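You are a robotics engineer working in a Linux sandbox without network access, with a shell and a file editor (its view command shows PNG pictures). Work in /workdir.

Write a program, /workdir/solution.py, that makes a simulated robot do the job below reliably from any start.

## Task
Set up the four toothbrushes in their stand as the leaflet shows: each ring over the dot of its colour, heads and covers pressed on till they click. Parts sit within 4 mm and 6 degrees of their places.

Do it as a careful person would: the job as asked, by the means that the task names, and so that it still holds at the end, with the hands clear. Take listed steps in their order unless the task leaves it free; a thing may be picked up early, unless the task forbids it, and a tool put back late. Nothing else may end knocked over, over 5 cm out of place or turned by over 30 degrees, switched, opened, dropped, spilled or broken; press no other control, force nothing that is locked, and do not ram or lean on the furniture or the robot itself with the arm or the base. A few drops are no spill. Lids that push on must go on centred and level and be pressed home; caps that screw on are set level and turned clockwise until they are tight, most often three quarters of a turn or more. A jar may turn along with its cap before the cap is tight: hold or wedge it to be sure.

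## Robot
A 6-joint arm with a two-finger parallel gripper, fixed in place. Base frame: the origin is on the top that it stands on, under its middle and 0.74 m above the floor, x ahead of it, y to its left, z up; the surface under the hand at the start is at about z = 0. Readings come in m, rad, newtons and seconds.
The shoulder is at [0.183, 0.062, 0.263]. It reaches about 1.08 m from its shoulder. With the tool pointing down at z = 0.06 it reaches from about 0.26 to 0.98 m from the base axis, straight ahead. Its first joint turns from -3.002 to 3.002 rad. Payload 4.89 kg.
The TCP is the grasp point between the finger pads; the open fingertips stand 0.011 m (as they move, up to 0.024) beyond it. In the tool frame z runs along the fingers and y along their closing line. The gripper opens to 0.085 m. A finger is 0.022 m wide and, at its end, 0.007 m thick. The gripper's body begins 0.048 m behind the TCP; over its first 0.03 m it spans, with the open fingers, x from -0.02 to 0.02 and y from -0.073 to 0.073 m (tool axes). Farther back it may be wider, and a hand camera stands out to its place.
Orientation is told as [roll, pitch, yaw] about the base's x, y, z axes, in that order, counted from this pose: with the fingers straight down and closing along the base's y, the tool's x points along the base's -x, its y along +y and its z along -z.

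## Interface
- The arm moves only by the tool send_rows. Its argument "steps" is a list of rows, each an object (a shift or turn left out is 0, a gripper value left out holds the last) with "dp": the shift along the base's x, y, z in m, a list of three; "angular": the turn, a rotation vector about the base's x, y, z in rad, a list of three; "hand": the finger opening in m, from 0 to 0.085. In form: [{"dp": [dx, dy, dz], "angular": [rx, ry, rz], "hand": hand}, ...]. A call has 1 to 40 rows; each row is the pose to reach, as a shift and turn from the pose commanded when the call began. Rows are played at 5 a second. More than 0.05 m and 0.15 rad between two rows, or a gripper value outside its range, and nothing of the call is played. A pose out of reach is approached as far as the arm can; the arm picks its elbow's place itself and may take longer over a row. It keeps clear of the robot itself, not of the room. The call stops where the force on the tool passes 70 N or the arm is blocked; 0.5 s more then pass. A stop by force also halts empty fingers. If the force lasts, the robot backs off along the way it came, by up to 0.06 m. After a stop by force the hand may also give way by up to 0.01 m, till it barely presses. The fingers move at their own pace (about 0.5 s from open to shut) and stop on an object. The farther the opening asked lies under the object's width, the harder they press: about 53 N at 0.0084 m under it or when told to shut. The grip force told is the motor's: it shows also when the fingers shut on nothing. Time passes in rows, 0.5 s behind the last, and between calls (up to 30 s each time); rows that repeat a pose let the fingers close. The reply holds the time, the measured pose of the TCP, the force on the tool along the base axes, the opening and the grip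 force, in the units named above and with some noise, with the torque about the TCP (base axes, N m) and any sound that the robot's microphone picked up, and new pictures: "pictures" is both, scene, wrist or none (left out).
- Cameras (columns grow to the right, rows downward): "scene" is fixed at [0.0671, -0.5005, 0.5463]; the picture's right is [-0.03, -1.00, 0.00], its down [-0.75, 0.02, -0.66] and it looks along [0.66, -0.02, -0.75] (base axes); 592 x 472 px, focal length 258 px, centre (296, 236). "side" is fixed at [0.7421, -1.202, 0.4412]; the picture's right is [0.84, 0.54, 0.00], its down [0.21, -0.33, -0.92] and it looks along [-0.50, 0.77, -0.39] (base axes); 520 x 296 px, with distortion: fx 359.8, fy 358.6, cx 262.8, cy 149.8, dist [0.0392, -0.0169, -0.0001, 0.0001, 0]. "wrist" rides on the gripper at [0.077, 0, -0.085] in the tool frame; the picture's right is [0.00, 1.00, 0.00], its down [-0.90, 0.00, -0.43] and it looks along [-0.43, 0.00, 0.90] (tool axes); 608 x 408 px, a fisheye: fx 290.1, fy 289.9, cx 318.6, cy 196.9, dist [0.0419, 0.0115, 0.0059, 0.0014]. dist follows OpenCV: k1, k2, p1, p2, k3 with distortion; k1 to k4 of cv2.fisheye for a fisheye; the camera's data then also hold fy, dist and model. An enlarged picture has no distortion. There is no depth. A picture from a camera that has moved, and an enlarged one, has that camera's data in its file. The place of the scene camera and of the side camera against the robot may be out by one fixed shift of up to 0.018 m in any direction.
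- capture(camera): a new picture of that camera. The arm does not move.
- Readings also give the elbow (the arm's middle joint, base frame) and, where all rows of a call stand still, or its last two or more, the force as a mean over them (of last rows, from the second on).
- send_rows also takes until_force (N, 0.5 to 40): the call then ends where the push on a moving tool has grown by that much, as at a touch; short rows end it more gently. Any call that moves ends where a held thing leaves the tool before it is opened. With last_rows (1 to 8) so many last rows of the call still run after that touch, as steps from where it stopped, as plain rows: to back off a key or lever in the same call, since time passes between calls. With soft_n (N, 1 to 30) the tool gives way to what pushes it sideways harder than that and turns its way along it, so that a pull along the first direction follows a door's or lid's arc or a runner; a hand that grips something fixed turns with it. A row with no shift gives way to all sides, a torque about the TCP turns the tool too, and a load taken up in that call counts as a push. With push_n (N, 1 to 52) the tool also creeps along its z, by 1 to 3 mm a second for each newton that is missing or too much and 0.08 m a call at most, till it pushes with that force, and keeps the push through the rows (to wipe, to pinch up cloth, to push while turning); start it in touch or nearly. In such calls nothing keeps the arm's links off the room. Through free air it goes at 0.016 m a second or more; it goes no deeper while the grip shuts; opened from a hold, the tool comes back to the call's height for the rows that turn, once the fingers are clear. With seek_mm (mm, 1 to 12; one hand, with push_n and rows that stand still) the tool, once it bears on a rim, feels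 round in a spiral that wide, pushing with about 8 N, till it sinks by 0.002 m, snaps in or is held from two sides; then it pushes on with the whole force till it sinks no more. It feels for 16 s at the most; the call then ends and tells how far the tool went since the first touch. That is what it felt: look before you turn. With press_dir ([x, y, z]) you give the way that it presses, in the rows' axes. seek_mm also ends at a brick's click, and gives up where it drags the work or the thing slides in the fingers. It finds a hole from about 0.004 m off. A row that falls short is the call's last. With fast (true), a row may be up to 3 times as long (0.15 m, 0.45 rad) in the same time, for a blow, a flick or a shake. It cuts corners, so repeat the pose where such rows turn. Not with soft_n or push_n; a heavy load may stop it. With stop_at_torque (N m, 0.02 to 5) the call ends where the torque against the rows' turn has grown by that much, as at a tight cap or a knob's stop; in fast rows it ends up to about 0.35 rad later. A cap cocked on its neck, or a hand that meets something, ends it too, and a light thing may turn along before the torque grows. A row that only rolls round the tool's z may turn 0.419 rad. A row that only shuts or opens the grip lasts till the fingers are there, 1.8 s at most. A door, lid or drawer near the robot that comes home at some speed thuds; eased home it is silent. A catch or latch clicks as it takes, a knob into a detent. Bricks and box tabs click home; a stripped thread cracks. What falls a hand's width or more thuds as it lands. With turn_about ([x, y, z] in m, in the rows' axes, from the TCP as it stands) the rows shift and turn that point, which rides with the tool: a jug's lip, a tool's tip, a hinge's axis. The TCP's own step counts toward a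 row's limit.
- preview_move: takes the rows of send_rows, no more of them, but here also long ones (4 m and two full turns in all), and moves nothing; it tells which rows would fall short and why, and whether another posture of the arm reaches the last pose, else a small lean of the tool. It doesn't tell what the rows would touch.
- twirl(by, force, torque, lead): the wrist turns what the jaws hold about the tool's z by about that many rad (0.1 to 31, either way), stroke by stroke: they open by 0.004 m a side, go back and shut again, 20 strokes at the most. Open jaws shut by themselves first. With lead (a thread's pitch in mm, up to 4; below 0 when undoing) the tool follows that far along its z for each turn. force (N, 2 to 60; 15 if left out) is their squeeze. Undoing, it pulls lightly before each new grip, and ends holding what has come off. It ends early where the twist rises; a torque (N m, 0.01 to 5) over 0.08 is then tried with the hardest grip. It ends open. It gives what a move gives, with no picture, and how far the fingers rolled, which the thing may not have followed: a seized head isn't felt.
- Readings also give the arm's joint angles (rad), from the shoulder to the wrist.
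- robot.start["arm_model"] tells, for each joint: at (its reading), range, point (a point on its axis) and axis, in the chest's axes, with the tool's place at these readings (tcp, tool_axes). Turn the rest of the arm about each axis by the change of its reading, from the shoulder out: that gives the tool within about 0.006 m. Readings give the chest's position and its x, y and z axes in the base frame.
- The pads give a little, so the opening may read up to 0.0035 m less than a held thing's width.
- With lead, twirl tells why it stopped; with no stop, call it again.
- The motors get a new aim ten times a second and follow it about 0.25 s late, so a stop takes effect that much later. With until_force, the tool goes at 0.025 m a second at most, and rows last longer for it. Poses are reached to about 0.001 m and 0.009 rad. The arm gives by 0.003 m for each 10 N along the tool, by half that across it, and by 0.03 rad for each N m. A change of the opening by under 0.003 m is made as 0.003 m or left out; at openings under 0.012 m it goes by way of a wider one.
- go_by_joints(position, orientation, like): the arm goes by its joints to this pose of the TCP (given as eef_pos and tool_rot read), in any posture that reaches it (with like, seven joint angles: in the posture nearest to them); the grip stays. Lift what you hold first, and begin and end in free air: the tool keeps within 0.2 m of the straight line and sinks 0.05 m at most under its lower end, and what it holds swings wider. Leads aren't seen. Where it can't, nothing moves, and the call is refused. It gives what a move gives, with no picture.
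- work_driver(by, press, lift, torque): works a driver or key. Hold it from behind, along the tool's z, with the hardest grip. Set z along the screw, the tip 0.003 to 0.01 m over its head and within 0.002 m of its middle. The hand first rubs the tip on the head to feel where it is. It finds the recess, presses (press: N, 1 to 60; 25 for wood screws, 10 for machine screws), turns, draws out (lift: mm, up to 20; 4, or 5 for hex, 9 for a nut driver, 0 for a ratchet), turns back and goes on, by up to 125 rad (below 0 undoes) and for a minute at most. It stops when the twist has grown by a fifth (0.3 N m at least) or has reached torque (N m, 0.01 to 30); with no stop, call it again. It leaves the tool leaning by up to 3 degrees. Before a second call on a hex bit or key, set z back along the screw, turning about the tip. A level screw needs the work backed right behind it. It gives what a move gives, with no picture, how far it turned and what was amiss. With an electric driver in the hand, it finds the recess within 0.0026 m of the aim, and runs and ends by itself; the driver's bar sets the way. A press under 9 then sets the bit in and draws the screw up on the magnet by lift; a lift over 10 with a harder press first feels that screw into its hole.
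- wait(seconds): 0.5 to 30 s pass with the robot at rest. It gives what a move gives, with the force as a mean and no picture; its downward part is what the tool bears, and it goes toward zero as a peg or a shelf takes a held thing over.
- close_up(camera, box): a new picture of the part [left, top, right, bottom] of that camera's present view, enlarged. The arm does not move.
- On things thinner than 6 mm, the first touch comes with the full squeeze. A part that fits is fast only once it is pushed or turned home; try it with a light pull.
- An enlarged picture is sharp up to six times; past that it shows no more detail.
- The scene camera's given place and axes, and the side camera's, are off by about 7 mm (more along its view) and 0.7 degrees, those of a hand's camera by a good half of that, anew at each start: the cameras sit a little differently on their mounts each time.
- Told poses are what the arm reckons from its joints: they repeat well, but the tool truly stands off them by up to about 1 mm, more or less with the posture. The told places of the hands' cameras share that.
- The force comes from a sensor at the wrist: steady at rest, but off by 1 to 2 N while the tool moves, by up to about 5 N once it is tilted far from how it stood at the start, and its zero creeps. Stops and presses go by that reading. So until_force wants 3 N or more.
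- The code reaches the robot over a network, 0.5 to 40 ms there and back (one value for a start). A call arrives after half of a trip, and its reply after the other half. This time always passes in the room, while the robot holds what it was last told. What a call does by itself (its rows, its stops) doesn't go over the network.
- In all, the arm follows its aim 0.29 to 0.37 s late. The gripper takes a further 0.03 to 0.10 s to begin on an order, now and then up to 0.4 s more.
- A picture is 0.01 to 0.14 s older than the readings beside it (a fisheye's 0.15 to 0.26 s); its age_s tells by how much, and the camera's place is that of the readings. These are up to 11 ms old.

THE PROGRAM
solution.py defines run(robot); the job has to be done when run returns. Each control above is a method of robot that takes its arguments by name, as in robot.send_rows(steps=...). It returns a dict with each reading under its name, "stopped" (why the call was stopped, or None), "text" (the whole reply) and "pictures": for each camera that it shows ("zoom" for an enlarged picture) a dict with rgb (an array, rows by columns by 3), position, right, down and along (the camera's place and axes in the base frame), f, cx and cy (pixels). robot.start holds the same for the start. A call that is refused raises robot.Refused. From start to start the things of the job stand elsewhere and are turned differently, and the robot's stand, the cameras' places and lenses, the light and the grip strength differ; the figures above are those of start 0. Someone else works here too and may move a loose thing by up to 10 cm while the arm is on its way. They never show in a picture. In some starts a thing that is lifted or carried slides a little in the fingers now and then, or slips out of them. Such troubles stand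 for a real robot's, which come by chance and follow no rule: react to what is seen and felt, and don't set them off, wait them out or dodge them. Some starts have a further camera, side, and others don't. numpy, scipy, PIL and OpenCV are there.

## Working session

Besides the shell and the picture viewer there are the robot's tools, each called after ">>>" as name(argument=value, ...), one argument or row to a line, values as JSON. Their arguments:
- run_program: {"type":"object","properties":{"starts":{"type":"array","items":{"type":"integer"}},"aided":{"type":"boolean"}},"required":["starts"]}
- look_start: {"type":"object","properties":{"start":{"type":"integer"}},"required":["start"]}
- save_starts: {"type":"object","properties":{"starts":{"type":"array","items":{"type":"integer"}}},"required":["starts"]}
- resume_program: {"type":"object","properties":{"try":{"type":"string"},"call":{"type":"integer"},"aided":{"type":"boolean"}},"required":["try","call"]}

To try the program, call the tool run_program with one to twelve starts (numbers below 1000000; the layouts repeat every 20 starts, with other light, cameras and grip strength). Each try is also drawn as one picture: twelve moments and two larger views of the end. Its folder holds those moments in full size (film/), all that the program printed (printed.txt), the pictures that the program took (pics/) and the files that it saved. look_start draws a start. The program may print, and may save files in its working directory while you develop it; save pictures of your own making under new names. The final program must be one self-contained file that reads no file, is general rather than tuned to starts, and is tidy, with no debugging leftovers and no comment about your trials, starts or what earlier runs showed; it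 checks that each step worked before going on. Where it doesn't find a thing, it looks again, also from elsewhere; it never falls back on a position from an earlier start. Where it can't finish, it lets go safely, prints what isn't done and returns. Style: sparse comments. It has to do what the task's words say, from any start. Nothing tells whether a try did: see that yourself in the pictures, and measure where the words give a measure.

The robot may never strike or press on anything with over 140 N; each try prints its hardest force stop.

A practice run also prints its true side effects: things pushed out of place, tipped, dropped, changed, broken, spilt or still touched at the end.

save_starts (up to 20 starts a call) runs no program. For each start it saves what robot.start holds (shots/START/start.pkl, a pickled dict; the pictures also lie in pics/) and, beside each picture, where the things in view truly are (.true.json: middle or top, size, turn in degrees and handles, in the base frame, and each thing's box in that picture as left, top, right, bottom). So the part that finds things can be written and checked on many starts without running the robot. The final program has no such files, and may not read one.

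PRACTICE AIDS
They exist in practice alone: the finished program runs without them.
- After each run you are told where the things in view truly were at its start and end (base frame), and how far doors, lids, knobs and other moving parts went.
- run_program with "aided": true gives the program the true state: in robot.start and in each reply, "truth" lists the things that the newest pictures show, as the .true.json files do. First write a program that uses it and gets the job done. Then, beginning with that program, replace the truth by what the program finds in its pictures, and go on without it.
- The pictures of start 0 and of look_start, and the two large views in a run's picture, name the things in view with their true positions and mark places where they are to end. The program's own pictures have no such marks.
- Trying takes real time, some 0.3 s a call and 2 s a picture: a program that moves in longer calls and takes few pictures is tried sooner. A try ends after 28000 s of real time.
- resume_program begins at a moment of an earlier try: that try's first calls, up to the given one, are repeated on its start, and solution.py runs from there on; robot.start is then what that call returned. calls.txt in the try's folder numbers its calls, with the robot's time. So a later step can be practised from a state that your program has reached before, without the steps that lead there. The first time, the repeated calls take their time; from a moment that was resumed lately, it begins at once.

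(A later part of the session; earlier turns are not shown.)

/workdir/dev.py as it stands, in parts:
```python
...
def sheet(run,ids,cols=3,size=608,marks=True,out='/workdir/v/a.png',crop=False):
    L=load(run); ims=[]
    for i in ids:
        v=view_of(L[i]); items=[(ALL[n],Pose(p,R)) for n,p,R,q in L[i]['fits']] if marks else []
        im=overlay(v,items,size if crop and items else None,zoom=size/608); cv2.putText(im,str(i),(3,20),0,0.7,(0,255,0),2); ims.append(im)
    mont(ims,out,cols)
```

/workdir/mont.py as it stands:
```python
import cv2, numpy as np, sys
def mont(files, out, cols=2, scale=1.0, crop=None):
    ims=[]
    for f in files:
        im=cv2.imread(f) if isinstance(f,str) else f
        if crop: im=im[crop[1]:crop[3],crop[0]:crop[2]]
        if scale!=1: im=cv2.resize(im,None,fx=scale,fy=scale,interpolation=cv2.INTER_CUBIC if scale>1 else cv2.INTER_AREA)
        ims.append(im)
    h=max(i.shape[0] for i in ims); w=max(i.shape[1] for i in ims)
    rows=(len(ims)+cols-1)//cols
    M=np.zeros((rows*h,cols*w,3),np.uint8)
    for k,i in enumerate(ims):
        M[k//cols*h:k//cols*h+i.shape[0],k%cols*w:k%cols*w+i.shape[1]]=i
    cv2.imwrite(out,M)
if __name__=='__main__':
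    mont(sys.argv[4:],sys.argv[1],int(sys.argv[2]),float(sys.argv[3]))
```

```bash
cd /workdir && grep -E "fit|grip|see_held|!" runs/014_start0/trace.txt | cut -c1-150 | tail -n 42; grep -A14 "enter.*ring" runs/014_start0/trace.txt | grep -E "rows|enter" | cut -c1-120;  python3 -c "
from dev import *
sheet('014',[24,25,26,29,30,31],size=500)"
```

```text
 75     fit handle [ 268.4 -514.2   63.5] yaw 112.8 tilt 0.2 share 0.58 | err [-0.5  0.6 -4. ] yaw 1.8 (tilt 0)
 75     fit stand [ 350.  -480.4   -0.2] yaw 112.6 tilt 0.0 share 0.95 | err [-1.   0.6  0.1] yaw -0.4 (tilt 0)
 81      fit handle [ 268.3 -513.7    7.8] yaw 112.6 tilt 0.0 share 0.45 | err [ 0.3  2.3 -0.7] yaw 0.6 (tilt 0)
 83    > plan_grip bluering
 83     = grip [ 0.   0.  25.6] [180.   0.   0.]
 86     fit ring [ 409.2 -815.    -0. ] yaw 0.4 tilt 0.0 share 0.76 | err [0.2 0.  0.5] yaw -20.6 (tilt 0)
 91    > see_held 
 91     fit ring [ 430.3 -447.7  160.4] yaw 37.7 tilt 1.9 share 0.69 | err [-1.6 -0.6 -4.1] yaw -20.3 (tilt 0)
 91     fit handle [ 434.3 -445.3    7.8] yaw 112.5 tilt 0.0 share 0.63 | err [ 0.3  0.7 -0.7] yaw -0.5 (tilt 0)
 93    > see_held 
 93     fit ring [ 432.2 -446.1  163.2] yaw 37.6 tilt 0.2 share 0.69 | err [-0.8 -0.1 -4.3] yaw -20.4 (tilt 2)
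 93     fit handle [ 434.7 -445.2    7.8] yaw 112.5 tilt 0.0 share 0.66 | err [ 0.7  0.9 -0.7] yaw -0.5 (tilt 0)
 99      fit ring [ 435.  -444.8  125.8] yaw 112.6 tilt 0.0 share 0.66 | err [0.  1.2 0.3] yaw 56.6 (tilt 0)
 99    > plan_grip pinkring
 99     = grip [-2.1  2.1 25.6] [135.   0.   0.]
101     fit ring [ 323.2 -880.6    4.4] yaw 0.4 tilt 0.0 share 0.72 | err [ 0.2 -0.6  0.9] yaw 0.4 (tilt 0)
106    > see_held 
106     fit ring [ 375.9 -470.3  159.2] yaw 82.7 tilt 2.2 share 0.60 | err [-0.9 -0.2 -4.3] yaw -0.3 (tilt 0)
106     fit handle [ 379.8 -467.3    7.8] yaw 111.6 tilt 0.0 share 0.64 | err [-0.2  1.7 -0.7] yaw -0.4 (tilt 0)
108    > see_held 
108     fit ring [ 375.7 -469.8  161. ] yaw 82.7 tilt 2.7 share 0.59 | err [-2.1 -0.6 -5.5] yaw -0.3 (tilt 2)
108     fit handle [ 379.9 -467.5    7.8] yaw 111.6 tilt 0.1 share 0.64 | err [-0.1  1.6 -0.7] yaw -0.4 (tilt 0)
110    > see_held 
110     fit ring [ 378.9 -468.5  164.9] yaw 82.7 tilt 2.5 share 0.65 | err [-0.2  0.4 -4.6] yaw -0.3 (tilt 5)
110     fit handle [ 380.3 -467.9    7.8] yaw 111.6 tilt 0.2 share 0.69 | err [ 0.3  1.3 -0.7] yaw -0.4 (tilt 0)
117      fit ring [ 380.6 -467.2  125.8] yaw 112.6 tilt 0.0 share 0.65 | err [0.6 1.8 0.3] yaw 29.6 (tilt 0)
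117    > plan_grip greenring
117     = grip [ 0.   0.  25.6] [180.   0.   0.]
119     fit ring [ 323.8 -699.6    4.4] yaw 0.4 tilt 0.0 share 0.65 | err [0.8 0.4 0.9] yaw 0.4 (tilt 0)
124    > see_held 
124     fit ring [ 323.4 -493.7  159.3] yaw 97.9 tilt 1.5 share 0.80 | err [ 0.4 -0.6 -4.2] yaw -0.1 (tilt 0)
124     fit handle [ 323.  -489.9    7.8] yaw 112.5 tilt 0.0 share 0.60 | err [ 0.   1.2 -0.7] yaw 0.5 (tilt 0)
126    > see_held 
126     fit ring [ 323.1 -491.8  163. ] yaw 97.4 tilt 0.3 share 0.76 | err [ 0.1  0.2 -4.5] yaw 0.4 (tilt 1)
126     fit handle [ 323.  -489.8    7.8] yaw 112.5 tilt 0.1 share 0.60 | err [-0.   1.2 -0.7] yaw 0.5 (tilt 0)
135      fit ring [ 323.1 -489.3  125.8] yaw 112.6 tilt 0.0 share 0.48 | err [0.1 1.7 0.3] yaw 15.6 (tilt 0)
135    > plan_grip orangering
135     ! Trouble('there is no way to take hold of it')
135    ! Trouble('there is no way to take hold of it')
135   ! Trouble('there is no way to take hold of it')
    grip, before = self.plan_grip(part, goal), part.pose
  File "solution.py", line 980, in plan_grip
 93    > enter bluering 0.0092
 94     . 3 rows [ 434.9 -444.5  165.7] F [-0.5  0.3  0.2] w 18.0  
 95     . 2 rows [ 434.7 -444.5  160. ] F [-0.2  0.1 -0.3] w 18.0  
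 96     . 4 rows [ 434.8 -444.9  151.6] F [0.1 0.  1.1] w 18.0  
 97     . 3 rows [ 434.9 -444.8  151.6] F [0.3 0.5 0.4] w 28.0  
 98     . 4 rows [ 434.7 -444.5  191.4] F [-0.7 -0.2 -0.5] w 28.0  
100    . 19 rows [ 321.3 -876.9   69.2] F [ 0.1  0.2 -0.5] w 28.0  
110    > enter pinkring 0.0092
111     . 3 rows [ 378.2 -468.5  167.5] F [0.3 0.1 0.4] w 18.5  
112     . 2 rows [ 378.2 -468.5  167.6] F [-0.3 -0.3 -0.1] w 18.5  
113     . 2 rows [ 378.4 -468.8  161.3] F [ 0.1 -0.6  0.3] w 18.5  
114     . 5 rows [ 378.4 -468.7  152.9] F [ 0.1 -0.4 -0.2] w 18.5  
115     . 3 rows [ 378.4 -468.8  152. ] F [-0.3 -0.2  0. ] w 28.5  
116     . 3 rows [ 378.4 -468.8  191.6] F [ 0.4 -0.5 -0.4] w 28.5  
126    > enter greenring 0.0092
127     . 3 rows [ 321.8 -487.8  166.2] F [ 0.  -0.5 -0.2] w 18.5  
128     . 2 rows [ 322.9 -486.5  166.3] F [ 0.  -0.1 -0.4] w 18.5  
129     . 2 rows [ 322.9 -487.8  166.1] F [ 0.2 -0.2  0.2] w 18.5  
130     . 2 rows [ 323.  -486.5  166. ] F [-0.2 -0.8  0.3] w 18.5  
131     . 2 rows [ 323.1 -486.5  160.8] F [ 0.   0.  -0.1] w 18.5  
132     . 5 rows [ 322.9 -486.5  151.6] F [0.2 0.  1.3] w 18.5  
133     . 3 rows [ 322.9 -486.5  151.6] F [-0.3  0.3  0.2] w 28.5  
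134     . 4 rows [ 323.1 -486.8  191.7] F [ 0.  -0.1 -1.4] w 28.5  
```

View /workdir/v/a.png

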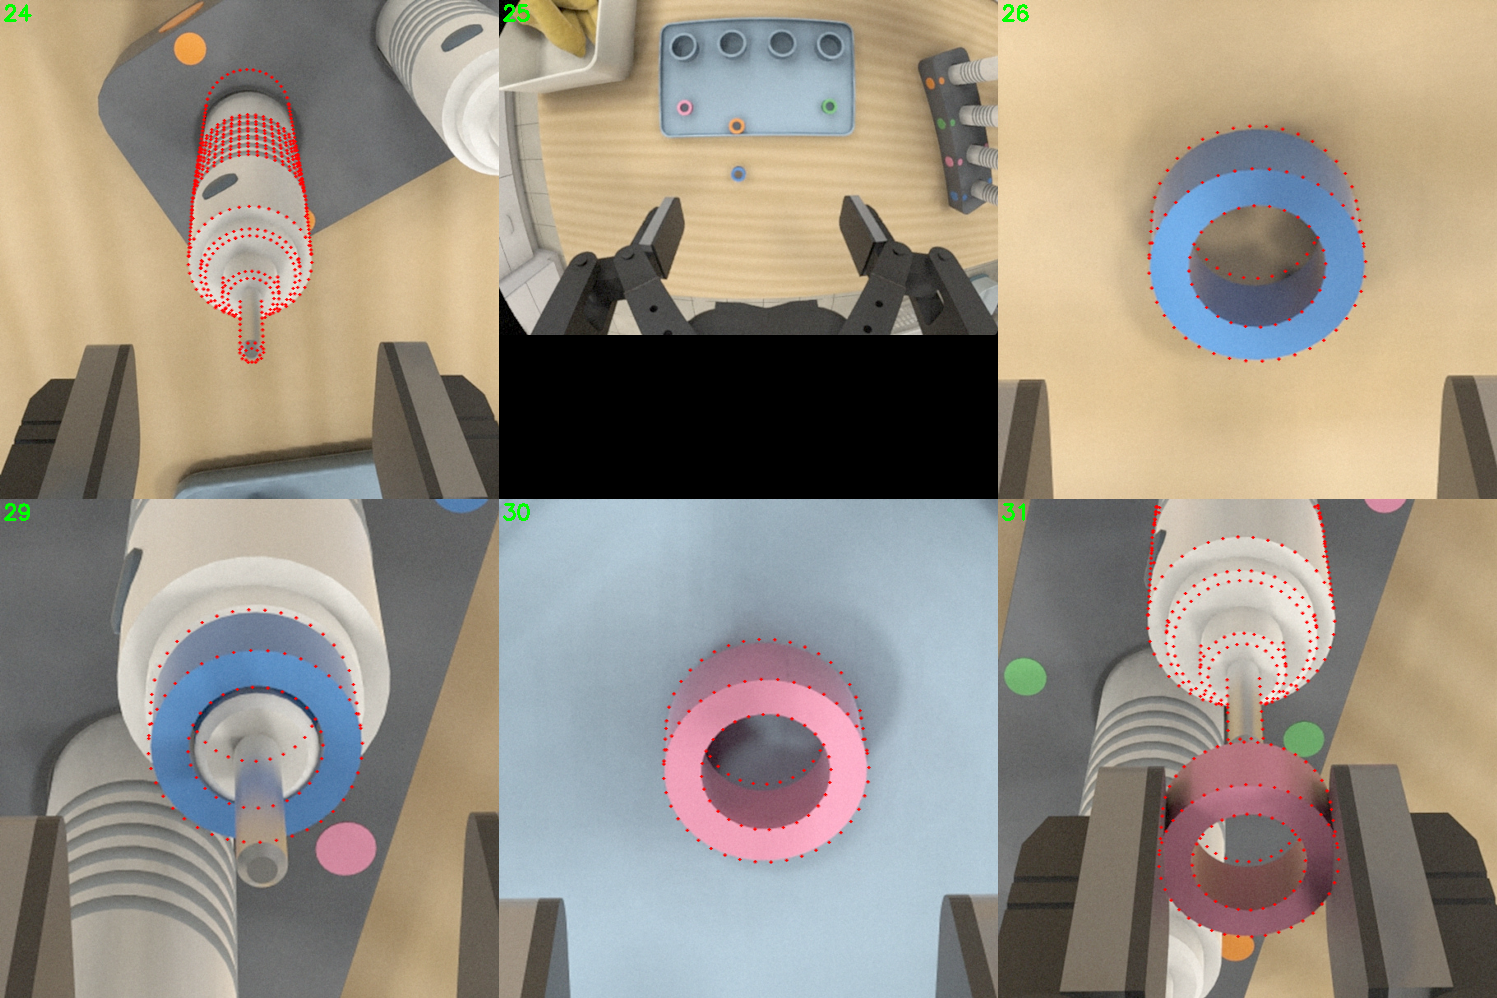

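```bash
cd /workdir && ls && wc -l src/*.py *.py
```

```text
aided.py
base.py
build.py
cal.py
dbg.py
dev.py
ed.py
geo.py
mont.py
pics
prof.py
runs
shots
sl.py
solution.py
src
start0
t1.py
t2.py
t3.py
t4.py
t5.py
tab.py
tl.py
v
vis.py
x1.py
    14 src/a_head.py
    68 src/b_geom.py
   103 src/c_shapes.py
   209 src/d_view.py
    56 src/e_room.py
   143 src/f_arm.py
   110 src/g_find.py
   421 src/h_job.py
    88 aided.py
    37 base.py
     4 build.py
    48 cal.py
    63 dbg.py
    34 dev.py
     9 ed.py
    23 geo.py
    16 mont.py
    29 prof.py
    22 sl.py
  1189 solution.py
     9 t1.py
    12 t2.py
    18 t3.py
    11 t4.py
     9 t5.py
    12 tab.py
     8 tl.py
    26 vis.py
    13 x1.py
  2804 total
```

```bash
cd /workdir && cat src/a_head.py src/b_geom.py src/c_shapes.py src/d_view.py
```

```text
"""Sets up four toothbrushes in their stand: handles, rings, heads, covers."""
import itertools
from dataclasses import dataclass

import cv2
import numpy as np
from scipy.interpolate import interp1d
from scipy.optimize import least_squares
from scipy.spatial.transform import Rotation

MM = 0.001
DEG = np.pi / 180
X, Y, Z = np.eye(3)
DOWN = np.diag([-1.0, 1.0, -1.0])


# ---------------------------------------------------------------- geometry

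def unit(v):
    return v / np.maximum(np.linalg.norm(v, axis=-1, keepdims=True), 1e-12)


def wrap(angle):
    return (angle + np.pi) % (2 * np.pi) - np.pi


def turn(vector):
    return cv2.Rodrigues(np.asarray(vector, float))[0]


def turn_of(matrix):
    return Rotation.from_matrix(matrix).as_rotvec()


def tool_axes(yaw, lean=0.0, roll=0.0):
    return turn(Z * yaw) @ turn(Y * lean) @ turn(X * roll) @ DOWN


def tool_angles(axes):
    return Rotation.from_matrix(axes @ DOWN).as_euler('ZYX')


class Pose:
    """A rigid placement. A part's origin is its foot, z its axis and x its face."""

    def __init__(self, p=(0, 0, 0), R=np.eye(3)):
        self.p, self.R = np.array(p, float), R

    def __call__(self, points):
        return np.asarray(points) @ self.R.T + self.p

    def __matmul__(self, other):
        return Pose(self(other.p), self.R @ other.R)

    def inverse(self):
        return Pose(-self.R.T @ self.p, self.R.T)

    def shifted(self, by):
        return Pose(self.p + by, self.R)

    def spun(self, angle):
        return Pose(self.p, self.R @ turn(Z * angle))

    def at(self, height):
        return self.p + self.R[:, 2] * height

    @property
    def yaw(self):
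        return np.arctan2(self.R[1, 0], self.R[0, 0])

    @property
    def tilt(self):
        return np.arccos(np.clip(self.R[2, 2], -1, 1))


def upright(point, yaw=0.0):
    return Pose(point, turn(Z * yaw))


def lattice(reach, step, axes=(X, Y)):
    ticks = np.arange(-np.floor(reach / step), np.floor(reach / step) + 1) * step
    return np.array(list(itertools.product(ticks, repeat=len(axes)))) @ np.array(axes)


# ---------------------------------------------------------------- the parts (mm)

# The stand and the trays face along x, like the parts in them.
HOLES = np.array([(0, y, 8) for y in (-88.5, -29.5, 29.5, 88.5)]) * MM
DOTS = HOLES[:, None] + np.array([(31, 0, 28.5), (-31, 0, 28.5)]) * MM
STAND_HALF, TRAY_HALF = np.array([37.5, 123.5]) * MM, np.array([73, 122]) * MM
TRAY_FLOOR, TRAY_RIM, CUP_TOP = 4.4 * MM, 11.6 * MM, 24 * MM
BACK_ROW, FRONT_ROW = (np.array([(x, y, 4.4) for y in (-90, -30, 30, 90)]) * MM for x in (-38, 38))
COLOURS = {'blue': (75, 135, 210), 'pink': (230, 135, 170), 'green': (90, 180, 95), 'orange': (240, 135, 45)}


class Shape:
    """Round pieces (foot, axis, length, r0, r1, bore), circles and lines, in a thing's frame."""

    def __init__(self, length, radius, clear=False):
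        self.length, self.radius, self.clear = length * MM, radius * MM, clear
        self.pieces, self.circles, self.lines = [], [], []

    def piece(self, z0, z1, r0, r1=None, bore=0.0, foot=(0, 0, 0), axis=Z):
        r1 = r0 if r1 is None else r1
        self.pieces.append(((foot + axis * z0) * MM, axis, (z1 - z0) * MM, r0 * MM, r1 * MM, bore * MM))

    def circle(self, z, r, foot=(0, 0, 0), axis=Z, weight=1.0):
        self.circles.append(((foot + axis * z) * MM, axis, r * MM, weight))

    def rectangle(self, z, half, corner):
        for a, b, side in ((0, 1, 1), (0, 1, -1), (1, 0, 1), (1, 0, -1)):
            ends = np.full((2, 3), float(z))
            ends[:, a], ends[:, b] = (corner - half[a], half[a] - corner), side * half[b]
            self.lines.append(ends * MM)


def make_stand():
    s = Shape(36.5, 0, clear=True)
    for dot in DOTS.reshape(-1, 3):
        s.circle(0, 4.6, dot / MM)
    return s


def make_tray():
    s = Shape(11.6, 0, clear=True)
    s.rectangle(11.6, TRAY_HALF / MM, 16)
    s.rectangle(11.6, TRAY_HALF / MM - 2.7, 16)
    return s


def make_handle():
    s = Shape(147, 13.5)
    for piece in ((0, 83, 13.5), (83, 112, 13.5, 12.7), (112, 117, 10), (117, 118, 10, 9),
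                  (118, 126.2, 5.4), (126.2, 127.2, 5.4, 4.4), (127.2, 146.2, 2), (146.2, 147, 2, 1.35)):
        s.piece(*piece)
    for z, r in ((0, 13.5), (112, 12.7), (117, 10), (118, 9), (126.2, 5.4), (127.2, 4.4)):
        s.circle(z, r)
    s.circle(146.2, 2, weight=3)
    s.circle(147, 1.35, weight=3)
    for z in np.arange(50.5, 82, 6):
        s.circle(z, 13.55, weight=0.3)
        s.circle(z + 2.4, 13.55, weight=0.3)
    return s


def make_ring():
    s = Shape(9, 9.2)
    s.piece(0, 9, 9.2, bore=5.8)
    for z, r in itertools.product((0, 9), (5.8, 9.2)):
        s.circle(z, r)
    return s


def make_head():
    s = Shape(66, 6.4)
    for piece in ((0, 23, 6.4), (23, 30, 6.4, 5.45), (30, 37, 5.45, 4.5), (37, 45, 4.5, 3.4), (45, 54, 3.4)):
        s.piece(*piece)
    s.circle(0, 6.4, weight=3)
    disc = np.array([0, 0, 59.6])
    s.piece(-3, 2, 6.4, foot=disc, axis=X)
    s.circle(-3, 6.4, disc, X, weight=1.5)
    s.circle(2, 6.4, disc, X, weight=1.5)
    for count, r in ((10, 4.7), (5, 2.2)):
        for a in np.arange(count) * 2 * np.pi / count:
            foot = disc + r * np.array([0, np.cos(a), np.sin(a)])
            s.piece(2, 8.6, 1.0, foot=foot, axis=X)
            s.circle(8.6, 1.0, foot, X, weight=0.5)
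    return s


def make_cover():
    s = Shape(86.5, 12.9, clear=True)
    s.piece(0, 86.5, 12.9)
    for z, r in ((0, 12.9), (0, 10.4), (84.5, 10.4), (86.5, 12.9)):
        s.circle(z, r)
    return s


STAND, TRAY = make_stand(), make_tray()
SHAPES = {'handle': make_handle(), 'ring': make_ring(), 'head': make_head(), 'cover': make_cover()}


def finger_tip(opening):
    """How far the fingertips stand beyond the TCP."""
    return np.sqrt((57.5 * MM) ** 2 - (opening / 2 - 5.5 * MM) ** 2) - 33 * MM


# ---------------------------------------------------------------- pictures

class View:
    """A picture with its camera; `mount` corrects the told place and axes of the camera."""

    def __init__(self, picture, mount=np.zeros(6), tool=None, opening=0.0):
        self.rgb = np.ascontiguousarray(picture['rgb'])
        self.tool, self.opening = tool, opening
        u, _, vt = np.linalg.svd(np.array([picture[k] for k in ('right', 'down', 'along')], float))
        self.told = Pose(picture['position'], (u @ vt).T)
        self.focal = np.array([picture['f'], picture.get('fy', picture['f'])])
        self.centre = np.array([picture['cx'], picture['cy']]) - 0.5
        self.model, self.dist = picture.get('model'), picture.get('dist')
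        self.size = np.array(self.rgb.shape[1::-1])
        self.tone = np.sqrt(self.rgb.astype(np.float32) + 6)
        self.remount(mount)

    def remount(self, mount):
        self.pose = self.told @ Pose(mount[3:], turn(mount[:3]))
        return self

    def project(self, points):
        q = (np.asarray(points) - self.pose.p) @ self.pose.R
        r = np.maximum(np.hypot(q[..., 0], q[..., 1]), 1e-9)
        if self.model == 'fisheye':
            t = np.arctan2(r, q[..., 2])
            gain = t * np.polyval([*self.dist[3::-1], 1], t * t) / r
        else:
            gain = 1 / np.maximum(q[..., 2], 1e-6)
            if self.dist is not None:
                gain = gain * np.polyval([self.dist[1], self.dist[0], 1], np.minimum(r * gain, 1.2) ** 2)
        return q[..., :2] * gain[..., None] * self.focal + self.centre

    def inside(self, pixels, border=2):
        return ((pixels >= border) & (pixels <= self.size - 1 - border)).all(-1)

    def scale(self, point):
        """Pixels for each metre at that point."""
        across = unit(np.cross(point - self.pose.p, self.pose.R[:, 1])) * MM
        return np.linalg.norm(self.project(point + across) - self.project(point)) / MM

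    def colours(self, points):
        return sample(self.rgb, self.project(points)).astype(float)

    def behind_fingers(self, points):
        if self.tool is None:
            return np.zeros(points.shape[:-1], bool)
        w, tip = self.opening / 2, finger_tip(self.opening)
        eye = self.tool.inverse()(self.pose.p)
        ray = self.tool.inverse()(points) - eye
        ray[np.abs(ray) < 1e-9] = 1e-9
        hidden = np.zeros(points.shape[:-1], bool)
        boxes = [((-0.012, w + 0.0002, tip - 0.039), (0.012, w + 0.012, tip + 0.001)),
                 ((-0.02, w + 0.002, -0.08), (0.02, w + 0.05, tip - 0.038)),
                 ((-0.01, w + 0.002, tip - 0.04), (0.01, w + 0.022, tip - 0.012)),
                 ((-0.03, 0, -0.1), (0.03, 0.07, -0.06))]
        for (low, high), side in itertools.product(boxes, (1, -1)):
            t = (np.array([low, high])[:, None] * (1, side, 1) - eye) / ray.reshape(-1, 3)
            enter, leave = t.min(0).max(-1), t.max(0).min(-1)
            hidden |= ((enter < leave) & (enter < 1) & (leave > 0)).reshape(hidden.shape)
        return hidden


def sample(image, pixels):
    flat = pixels.reshape(-1, 2).astype(np.float32)
    rows = np.resize(flat, (len(flat) // 1024 + 1, 1024, 2))
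    out = cv2.remap(image, rows, None, cv2.INTER_LINEAR)
    return out.reshape(-1, *image.shape[2:])[:len(flat)].reshape(*pixels.shape[:-1], *image.shape[2:])


def hidden_by(shape, pose, points, eye):
    """Which of the points the shape hides from the eye."""
    if shape.clear:
        return np.zeros(len(points), bool)
    start = pose.inverse()(points)
    ray = unit(pose.inverse()(eye) - start)
    foot, axis, length, r0, r1, bore = (np.array(column) for column in zip(*shape.pieces))
    offset = start[:, None] - foot
    s, ds = (offset * axis).sum(-1), ray @ axis.T + 1e-12
    offset, across = offset - s[..., None] * axis, ray[:, None] - ds[..., None] * axis
    a, b = (across ** 2).sum(-1) + 1e-12, (offset * across).sum(-1)

    def chord(radius):
        root = np.sqrt(np.maximum(b * b - a * ((offset ** 2).sum(-1) - radius ** 2), 0))
        return (-b - root) / a, (-b + root) / a

    ends = np.array([0.05 * MM - s, length - 0.05 * MM - s]) / ds
    enter, leave = chord(np.minimum(r0, r1) - 0.05 * MM)
    enter, leave = np.maximum(np.maximum(enter, ends.min(0)), 0), np.minimum(leave, ends.max(0))
    free = chord(bore + 0.05 * MM)
    through = (bore > 0) & (free[0] <= enter) & (leave <= free[1])
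    return ((enter < leave) & ~through).any(-1)


def outline(shape, pose, view, others=()):
    """The edges that the view should show: points, their pixels, normals there and weights."""
    eye = pose.inverse()(view.pose.p)
    points, tangents, weights = [], [], []
    for centre, axis, r, weight in shape.circles:
        a = np.linspace(0, 2 * np.pi, int(np.clip(r * 5000, 8, 40)), endpoint=False)[:, None]
        u = unit(np.cross(axis, eye - centre))
        v = np.cross(axis, u)
        points.append(centre + r * (np.cos(a) * u + np.sin(a) * v))
        tangents.append(np.cos(a) * v - np.sin(a) * u)
        weights.append(np.full(len(a), weight))
    for a, b in shape.lines:
        points.append(np.linspace(a, b, 30))
        tangents.append(np.tile(unit(b - a), (30, 1)))
        weights.append(np.ones(30))
    for foot, axis, length, r0, r1, _ in shape.pieces:
        along = (eye - foot) @ axis
        towards = eye - foot - along * axis
        cosine = (r0 + (r1 - r0) * along / length) / np.linalg.norm(towards)
        if abs(cosine) > 0.9 or length < 2 * MM:
            continue
        count = int(np.clip(length / (2 * MM), 3, 22))
        t = (np.arange(count)[:, None] + 0.5) / count
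        for side in (1, -1):
            out = cosine * unit(towards) + side * np.sqrt(1 - cosine ** 2) * np.cross(axis, unit(towards))
            line = length * axis + (r1 - r0) * out
            points.append(foot + r0 * out + t * line)
            tangents.append(np.tile(unit(line), (count, 1)))
            weights.append(np.full(count, 1.5 if r0 > 1.5 * MM else 0.5))
    points, tangents, weights = pose(np.vstack(points)), np.vstack(tangents) @ pose.R.T, np.hstack(weights)
    pixels = view.project(points)
    keep = view.inside(pixels, 6) & ~view.behind_fingers(points)
    for other, place in [(shape, pose), *others]:
        keep &= ~hidden_by(other, place, points, view.pose.p)
    along = unit(view.project(points[keep] + tangents[keep] * 0.1 * MM) - pixels[keep])
    return points[keep], pixels[keep], along[:, ::-1] * (1, -1), weights[keep]


def edge_strength(view, pixels, normals, blur):
    """0 to 1: how clear an edge with that normal lies at each pixel."""
    key = round(blur, 1)
    slopes = view.__dict__.setdefault('slopes', {})
    if key not in slopes:
        smooth = cv2.GaussianBlur(view.tone, (0, 0), blur)
        gx, gy = (cv2.Sobel(smooth, cv2.CV_32F, *d, scale=blur / 8) for d in ((1, 0), (0, 1)))
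        tensor = np.dstack([(gx * gx).sum(2), (gx * gy).sum(2), (gy * gy).sum(2)])
        slopes[key] = tensor, max(6 * np.median(tensor[..., 0] + tensor[..., 2]), 0.003)
    tensor, floor = slopes[key]
    xx, xy, yy = np.moveaxis(sample(tensor, pixels), -1, 0)
    nx, ny = normals[..., 0], normals[..., 1]
    energy = np.maximum(xx * nx * nx + 2 * xy * nx * ny + yy * ny * ny, 0)
    return energy / (xx + yy + floor) * energy / (xx + yy + 1e-9), energy


def search(shape, poses, shifts, view, blur, others=()):
    """The pose and shift whose outline lies best on the picture's edges, and its score."""
    best = (0.0, poses[0])
    for pose in poses:
        points, _, normals, weights = outline(shape, pose, view, others)
        if len(points) < 12:
            continue
        pixels = view.project(points + shifts[:, None])
        sigma = max(1.0, blur * view.scale(pose.at(shape.length / 2)))
        scores = edge_strength(view, pixels, normals, sigma)[0] @ weights / weights.sum()
        if scores.max() > best[0]:
            best = (scores.max(), pose.shifted(shifts[scores.argmax()]))
    return best[1], best[0]


def nearest_edges(view, pixels, normals, reach):
    """For each pixel, the way along its normal to the likeliest edge, and that edge's clarity."""
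    steps = np.linspace(-2, 2, 33) * reach
    clarity, energy = edge_strength(view, pixels[:, None] + steps[:, None] * normals[:, None],
                                    normals[:, None], float(np.clip(round(reach / 3), 1, 3)))
    left, mid, right = energy[:, :-2], energy[:, 1:-1], energy[:, 2:]
    peaks = (mid > left) & (mid >= right)
    merit = peaks * clarity[:, 1:-1] * mid ** 0.25 * np.exp(-0.5 * (steps[1:-1] / reach) ** 2)
    i, k = np.arange(len(pixels)), merit.argmax(1)
    bend = np.minimum(left[i, k] - 2 * mid[i, k] + right[i, k], -1e-9)
    way = steps[k + 1] + np.clip(0.5 * (left[i, k] - right[i, k]) / bend, -1, 1) * (steps[1] - steps[0])
    return way, clarity[i, k + 1] * peaks[i, k]


def refine(shape, pose, views, spread, prior=None, frame=np.eye(3), others=()):
    """Fits the outline to the edges. `spread` is how far the pose may lie from the prior:
    three shifts and three turns along the frame's axes. Returns the pose and the share that fits."""
    prior, share = prior or pose, 0.0
    for reach in np.array([1.0, 0.7, 0.5, 0.35, 0.25, 0.2, 0.2]) * MM:
        rows, ways, trust, counts = [], [], [], []
        for view in views:
            points, pixels, normals, weights = outline(shape, pose, view, others)
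            if len(points) < 12:
                continue
            scale = view.scale(pose.at(shape.length / 2))
            way, clarity = nearest_edges(view, pixels, normals, max(reach * scale, 1.0))
            slope = np.stack([((view.project(points + 0.1 * MM * e) - pixels) * normals).sum(1)
                              for e in np.eye(3)], 1) / (0.1 * MM * scale)
            rows.append(np.hstack([slope @ frame, np.cross(points - pose.p, slope) @ frame]))
            ways.append(way / scale)
            trust.append(clarity * weights / weights.sum())
            counts.append(np.full(len(way), max(reach, 1.0 / scale)))
        if not rows:
            return pose, 0.0
        rows, ways, trust, width = np.vstack(rows), np.hstack(ways), np.hstack(trust), np.hstack(counts)
        off = np.r_[(pose.p - prior.p) @ frame, turn_of(pose.R @ prior.R.T) @ frame]
        pull, step = 1 / np.array(spread) ** 2, np.zeros(6)
        for _ in range(4):
            fitting = trust / (1 + (2 * (ways - rows @ step) / width) ** 2) ** 2
            w = fitting * 30 / (width / 2) ** 2
            step = np.linalg.solve(rows.T * w @ rows + np.diag(pull), rows.T @ (w * ways) - pull * off)
        pose = Pose(pose.p + frame @ step[:3], turn(frame @ step[3:]) @ pose.R)
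        share = (trust * (np.abs(ways - rows @ step) < width)).sum() / len(views)
    return pose, share
```

```bash
cd /workdir && cat src/e_room.py src/f_arm.py src/g_find.py
```

```text
# ---------------------------------------------------------------- room for the hand

class Block:
    """An upright prism with a rounded rectangle for its plan; with `wall`, only its rim."""

    def __init__(self, place, half, corner, top, wall=0.0):
        self.place, self.half, self.corner, self.top, self.wall = place, np.array(half), corner, top, wall

    def beside(self, points):
        q = np.abs(((points - self.place.p) @ self.place.R)[..., :2]) - self.half + self.corner
        way = np.linalg.norm(np.maximum(q, 0), axis=-1) + np.minimum(q.max(-1), 0) - self.corner
        return np.abs(way + self.wall / 2) - self.wall / 2 if self.wall else way


def post(point, radius, top):
    return Block(upright(point), (radius, radius), radius, top)


def clearance(points, blocks):
    """The least distance from the points to the blocks; the last two axes are points and xyz."""
    least = np.full(points.shape[:-2], np.inf)
    for block in blocks:
        least = np.minimum(least, np.maximum(block.beside(points), points[..., 2] - block.top).min(-1))
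    return least


def rise_needed(points, blocks, margin):
    """How far the points must rise to pass over the blocks."""
    rise = np.full(points.shape[:-2], -np.inf)
    for block in blocks:
        under = np.where(block.beside(points) < margin, block.top - points[..., 2], -np.inf)
        rise = np.maximum(rise, under.max(-1))
    return rise


def hand_points(opening):
    """Points on the fingers, the gripper's body, the camera and the wrist, in the tool frame."""
    w, tip = opening / 2 / MM, finger_tip(opening) / MM
    points = [(x, side * y, tip - back)
              for back, inner, outer, half in ((0, w, w + 7, 11), (6, w, w + 7, 11), (13, w, w + 8, 11),
                                               (22, w, w + 13, 11), (36, w, w + 24, 13), (50, w, w + 32, 16),
                                               (68, 18, (w + 95) / 2, 19), (86, 0, 65, 20))
              for side in (1, -1) for y in np.linspace(inner, outer, 2 + back // 18)
              for x in np.linspace(-half, half, 7 if back < 10 else 3)]
    points += [(42 * np.cos(a), 42 * np.sin(a), z) for a in np.arange(12) * np.pi / 6 for z in (-80, -130, -180)]
    points += [(x, y, z) for x, z in ((45, -90), (62, -72), (80, -66), (98, -76), (100, -100)) for y in (-22, 0, 22)]
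    return np.array(points) * MM


def body_points(shape, pose):
    """Points on a part's hull."""
    a = np.arange(8) * np.pi / 4
    return pose([(shape.radius * np.cos(t), shape.radius * np.sin(t), z)
                 for t in a for z in np.linspace(0, 0.7 * shape.length, 4)])


# ---------------------------------------------------------------- the arm

class Trouble(Exception):
    """A step did not work."""


class Dropped(Trouble):
    """The held part left the fingers."""


class Arm:
    SHIFT_STEP, TURN_STEP = MM, 0.5 * DEG

    def __init__(self, robot):
        self.robot = robot
        start, model = robot.start, robot.start['arm_model']
        self.moving = [i for i, axis in enumerate(model['axis']) if np.any(axis)]
        chest = Pose(start['chest position'], np.array(start['chest axes']).T)
        self.rest = np.array(model['at'])[self.moving]
        self.limits = np.array(model['range'])[self.moving].T
        self.pivots = chest(np.array(model['point'])[self.moving])
        self.axes = unit(np.array(model['axis'])[self.moving]) @ chest.R.T
        self.rest_tool = chest @ Pose(model['tcp'], np.array(model['tool_axes']).T)
        self.mount, self.opening = np.zeros(6), min(start['gripper_width'], 0.085)
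        self.read(start)
        self.aim = self.tool
        self.eye = View(start['pictures']['wrist'])
        self.eye_in_tool = self.tool.inverse() @ self.eye.told

    def read(self, reply):
        self.tool = Pose(reply['eef_pos'], Rotation.from_euler('xyz', reply['tool_rot']).as_matrix() @ DOWN)
        self.joints = np.array(reply['joint angles'])[self.moving]
        self.force = np.array(reply['contact_force'])
        self.width = reply['gripper_width']
        return reply

    def chain(self, joints):
        """The tool's pose, its Jacobian and the joints' places at these joint angles."""
        R, p, pivots, axes = np.eye(3), np.zeros(3), [], []
        for pivot, axis, angle in zip(self.pivots, self.axes, joints - self.rest):
            pivots.append(R @ pivot + p)
            axes.append(R @ axis)
            R = R @ turn(axis * angle)
            p = pivots[-1] - R @ pivot
        tool, pivots, axes = Pose(p, R) @ self.rest_tool, np.array(pivots), np.array(axes)
        return tool, np.hstack([np.cross(axes, tool.p - pivots), axes]).T, pivots

    def solve(self, goal):
        """The joint angles for a pose, or None where the arm cannot comfortably take it."""
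        bearing = np.arctan2(*(goal.p - self.pivots[0])[1::-1])
        joints = np.array([bearing - 0.2, 0.3, 1.5, 1.8, np.pi / 2, 0.0])
        joints[5] = joints[0] - tool_angles(goal.R)[0]
        low, high = self.limits[0] + 0.06, self.limits[1] - 0.06
        low[2] += 0.22
        for _ in range(25):
            tool, jacobian, _ = self.chain(joints)
            error = np.r_[goal.p - tool.p, turn_of(goal.R @ tool.R.T)]
            if np.abs(error).max() < 5e-4:
                joints[5] = wrap(joints[5])
                return joints if low[5] < joints[5] < high[5] else None
            step = np.linalg.solve(jacobian.T @ jacobian + 1e-5 * np.eye(6), jacobian.T @ error)
            joints = joints + step / max(1.0, 2 * np.abs(step).max())
            joints[:5] = np.clip(joints[:5], low[:5], high[:5])
        return None

    def easy_yaw(self, point):
        """The yaw that leaves the last joint in the middle of its range there."""
        return np.arctan2(*(point - self.pivots[0])[1::-1]) - 0.2

    def reaches(self, *poses):
        """Whether the arm can take all the poses; near its own base the robot is asked about the last."""
        if any(self.solve(pose) is None for pose in poses):
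            return False
        goal = poses[-1]
        if np.linalg.norm((goal.p - self.pivots[0])[:2]) > 0.33:
            return True
        rows = [{'dp': (pose.p - self.aim.p).tolist(), 'angular': turn_of(pose.R @ self.aim.R.T).tolist()} for pose in poses[-2:]]
        return 'fall short' not in self.robot.preview_move(steps=rows)['text']

    def send(self, poses, **options):
        """Plays the poses as rows. Returns the reply."""
        while True:
            turns = [turn_of(pose.R @ self.aim.R.T) for pose in poses[:40]]
            count = next((i for i, t in enumerate(turns) if np.linalg.norm(t) > 2.8), len(turns))
            rows = [{'dp': (pose.p - self.aim.p).tolist(), 'angular': t.tolist(), 'hand': self.opening}
                    for pose, t in zip(poses[:count], turns)]
            reply = self.read(self.robot.send_rows(steps=rows, **options))
            self.aim, poses = poses[count - 1], poses[count:]
            if reply['stopped'] or (poses and np.linalg.norm(self.aim.p - self.tool.p) > 0.01):
                self.aim, poses = self.tool, []
            if 'left the tool' in (reply['stopped'] or ''):
                raise Dropped('it slipped out of the fingers')
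            if not poses:
                return reply

    def follow(self, corners, step=0.04, hold=2, **options):
        """Goes through the poses by straight lines; tells whether it got to the last."""
        poses, last = [], self.aim
        for corner in corners:
            twist = turn_of(corner.R @ last.R.T)
            count = int(max(np.linalg.norm(corner.p - last.p) / step, np.linalg.norm(twist) / 0.14)) + 1
            poses += [Pose(last.p + (corner.p - last.p) * t, turn(twist * t) @ last.R)
                      for t in np.arange(1, count + 1) / count]
            last = corner
        reply = self.send(poses + [last] * hold, **options)
        self.aim = self.tool
        return not reply['stopped'] and np.linalg.norm(self.tool.p - last.p) < 4 * MM

    def settle(self, goal, lever):
        """Puts the point `lever` of the tool exactly in place. The arm moves in whole steps of
        shift and turn, so a slight tilt makes up what lies between two shifts."""
        for _ in range(3):
            twist = turn_of(goal.R @ self.tool.R.T)
            turns = np.vstack([np.zeros(3), np.round(twist / self.TURN_STEP) + lattice(1, 1)]) * self.TURN_STEP
            left = goal(lever) - self.tool(lever) - np.cross(turns, self.tool.R @ lever)
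            shifts = np.round(left / self.SHIFT_STEP) * self.SHIFT_STEP
            cost = np.hypot(np.linalg.norm((left - shifts)[:, :2], axis=1), 0.012 * np.linalg.norm(turns - twist, axis=1))
            best = cost.argmin()
            if cost[0] < cost[best] + 0.1 * MM and not shifts[0, :2].any() and abs(shifts[0, 2]) < 1.5 * MM:
                return
            self.shift(shifts[best], turns[best])

    def shift(self, by, twist=np.zeros(3)):
        return self.send([Pose(self.aim.p + by, turn(twist) @ self.aim.R)] * 2)

    def grip(self, opening):
        self.opening = opening
        self.send([self.aim] * 3)

    def picture(self, points=None):
        """A wrist picture, enlarged round the points if any are given."""
        if points is None:
            picture = self.robot.capture(camera='wrist')['pictures']['wrist']
        else:
            self.eye.told = self.tool @ self.eye_in_tool
            pixels = self.eye.remount(self.mount).project(points)
            half = np.clip(np.ptp(pixels, axis=0).max() / 2 + 6, 34, 200)
            middle = np.clip((pixels.min(0) + pixels.max(0)) / 2, half, self.eye.size - half)
            box = [int(v) for v in (*(middle - half), *(middle + half))]
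            picture = self.robot.close_up(camera='wrist', box=box)['pictures']['zoom']
        return View(picture, self.mount, self.tool, self.width)


# ---------------------------------------------------------------- finding things

def top_view(view, middle, reach, step):
    """The picture laid onto the level plane through `middle`: places, colours and which are in sight."""
    ticks = np.arange(-reach, reach, step)
    places = middle + ticks[None, :, None] * X + ticks[:, None, None] * Y
    pixels = view.project(places)
    ahead = (places - view.pose.p) @ view.pose.R[:, 2] > 0
    return places, sample(view.rgb, pixels).astype(np.float32), view.inside(pixels) & ahead


def peaks_of(score, spacing, count):
    score, found = score.copy(), []
    for _ in range(count):
        at = np.unravel_index(score.argmax(), score.shape)
        found.append(at)
        cv2.circle(score, (int(at[1]), int(at[0])), int(spacing), -1e9, -1)
    return found


def find_slabs(view, shape, count):
    """Rough places of the dark stand or of the blue trays on the wooden top, with their merit."""
    step, along = 5 * MM, view.pose.R[:, 2]
    middle = (view.pose.p + unit(along * (1, 1, 0) + 1e-9) * 0.3) * (1, 1, 0) + Z * shape.length * 0.7
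    places, rgb, seen = top_view(view, middle, 0.8, step)
    blueness = (rgb[..., 2] - rgb[..., 0]) / (rgb[..., 2] + rgb[..., 0] + 20)
    light = rgb.sum(-1) / 3
    wood = seen & (blueness < -0.12) & (light > 50)
    if wood.sum() < 500:
        return []
    if shape is STAND:
        half, own = STAND_HALF, (light < 0.72 * np.median(light[wood])) & (np.abs(blueness) < 0.15) & (light > 12)
    else:
        half, own = TRAY_HALF, (blueness > 0.04) & (light > 0.4 * np.median(light[wood]))
    own, wood = (own & seen).astype(np.float32), wood.astype(np.float32)
    ticks = np.arange(-36, 37) * step
    patch = ticks[None, :, None] * X + ticks[:, None, None] * Y
    yaws, scores = np.arange(-90, 90, 4) * DEG, []
    for yaw in yaws:
        way = Block(upright((0, 0, 0), yaw), half, 14 * MM, 0).beside(patch)
        inner, rim = ((mask / mask.sum()).astype(np.float32) for mask in (way < 0, (way > 0) & (way < 0.03)))
        scores.append(cv2.filter2D(own, -1, inner) * cv2.filter2D(1 + wood - own, -1, rim) / 2)
    best, which = np.max(scores, 0), np.argmax(scores, 0)
    return [(best[at], upright(places[at] * (1, 1, 0), yaws[which[at]])) for at in peaks_of(best, 0.12 / step, count)]


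def fit_level(shape, guess, view, reach, swing, others=(), spread=(0.02, 0.02, 1e-4, 1e-4, 1e-4, 0.1)):
    """Fits the stand or a tray near the guess. Returns the pose and the share that fits."""
    poses = [guess.spun(a) for a in lattice(swing, 1.5 * DEG, [(1,)])[:, 0]]
    pose, _ = search(shape, poses, lattice(reach, 2 * MM), view, 1.2 * MM, others)
    return refine(shape, pose, [view], spread, others=others)


def see_button(pose, view):
    """The handle's pose spun so that its face is where the dark button shows; None where it does not show."""
    angles = np.arange(-180, 180) * DEG
    out = np.c_[np.cos(angles), np.sin(angles), 0 * angles]
    points = pose((13.3 * out[:, None] + np.array([89.5, 96.5, 97.5, 98.5, 105.5])[:, None] * Z) * MM)
    light = view.colours(points).sum(-1) + 10
    dark = 1 - light[:, 1:4].mean(1) / light[:, ::4].mean(1)
    seen = (out @ unit(pose.inverse()(view.pose.p) * (1, 1, 0)) > 0.42) & ~view.behind_fingers(points).any(1)
    button = np.clip((19.5 * DEG - np.abs(wrap(angles[:, None] - angles))) / (3 * DEG) + 0.5, 0, 1)[:, seen]
    gain = (button @ dark[seen]) / np.sqrt((button ** 2).sum(1) + 1e-9)
    best = gain.argmax()
    return pose.spun(angles[best]) if gain[best] > 1.1 else None


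def tint(rgb):
    rgb = np.log(np.asarray(rgb, float) + 8)
    return rgb[..., ::2] - rgb[..., 1:2]


def read_dots(stand, view):
    """The stand's pose, facing the side that has blue on the left, and each hole's colour with its tint."""
    patch = lattice(2 * MM, MM)
    tints = tint(np.median(view.colours(stand(DOTS)[:, :, None] + patch).reshape(4, -1, 3), axis=1))
    grey = tint(np.median(view.colours(stand(DOTS * (0.7, 0.65, 1)).reshape(-1, 1, 3) + patch), axis=(0, 1)))
    likeness = {name: unit(tints - grey) @ unit(tint(rgb)) for name, rgb in COLOURS.items()}
    order = max(itertools.permutations(COLOURS), key=lambda names: sum(likeness[n][i] for i, n in enumerate(names)))
    if min(likeness[n][i] for i, n in enumerate(order)) < 0.7:
        return stand, None
    dots = list(zip(order, tints))
    return (stand, dict(dots)) if order.index('blue') < 2 else (stand.spun(np.pi), dict(dots[::-1]))


def calibrate(sightings, stand):
    """The wrist camera's mount and the stand's pose from (view, pixels of the dots) seen from all round."""
    def placed(x):
        return stand.shifted(x[6:9]).spun(x[9])

    def misses(x):
        dots = placed(x)(DOTS.reshape(-1, 3))
        return np.hstack([(view.remount(x[:6]).project(dots) - pixels).ravel() / view.scale(stand.p) / MM
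                          for view, pixels in sightings] + [x[:6] / 0.1])

    fit = least_squares(misses, np.zeros(10), loss='soft_l1', f_scale=0.3, x_scale=MM)
    return fit.x[:6], placed(fit.x), np.sqrt(np.mean(fit.fun ** 2)) * MM


def ring_blobs(view, middle, reach, colour):
    """Places that show a ring of that tint, the likeliest first."""
    places, rgb, seen = top_view(view, middle * (1, 1, 0) + Z * 0.01, reach, MM)
    along, across = np.moveaxis(tint(rgb) @ np.array([unit(colour), unit(colour)[::-1] * (1, -1)]).T, -1, 0)
    alike = np.clip(along / np.linalg.norm(colour), 0, 1.1) ** 2 * np.exp(-(across / 0.25) ** 2) * seen
    r = np.hypot(*np.mgrid[-20:21, -20:21])
    inner, outer = ((mask / mask.sum()).astype(np.float32) for mask in ((r > 4) & (r < 9), (r > 13) & (r < 20)))
    score = cv2.filter2D(alike.astype(np.float32), -1, inner - 1.2 * outer)
    return [places[at] for at in peaks_of(score, 15, 4) if score[at] > 0.15]
```

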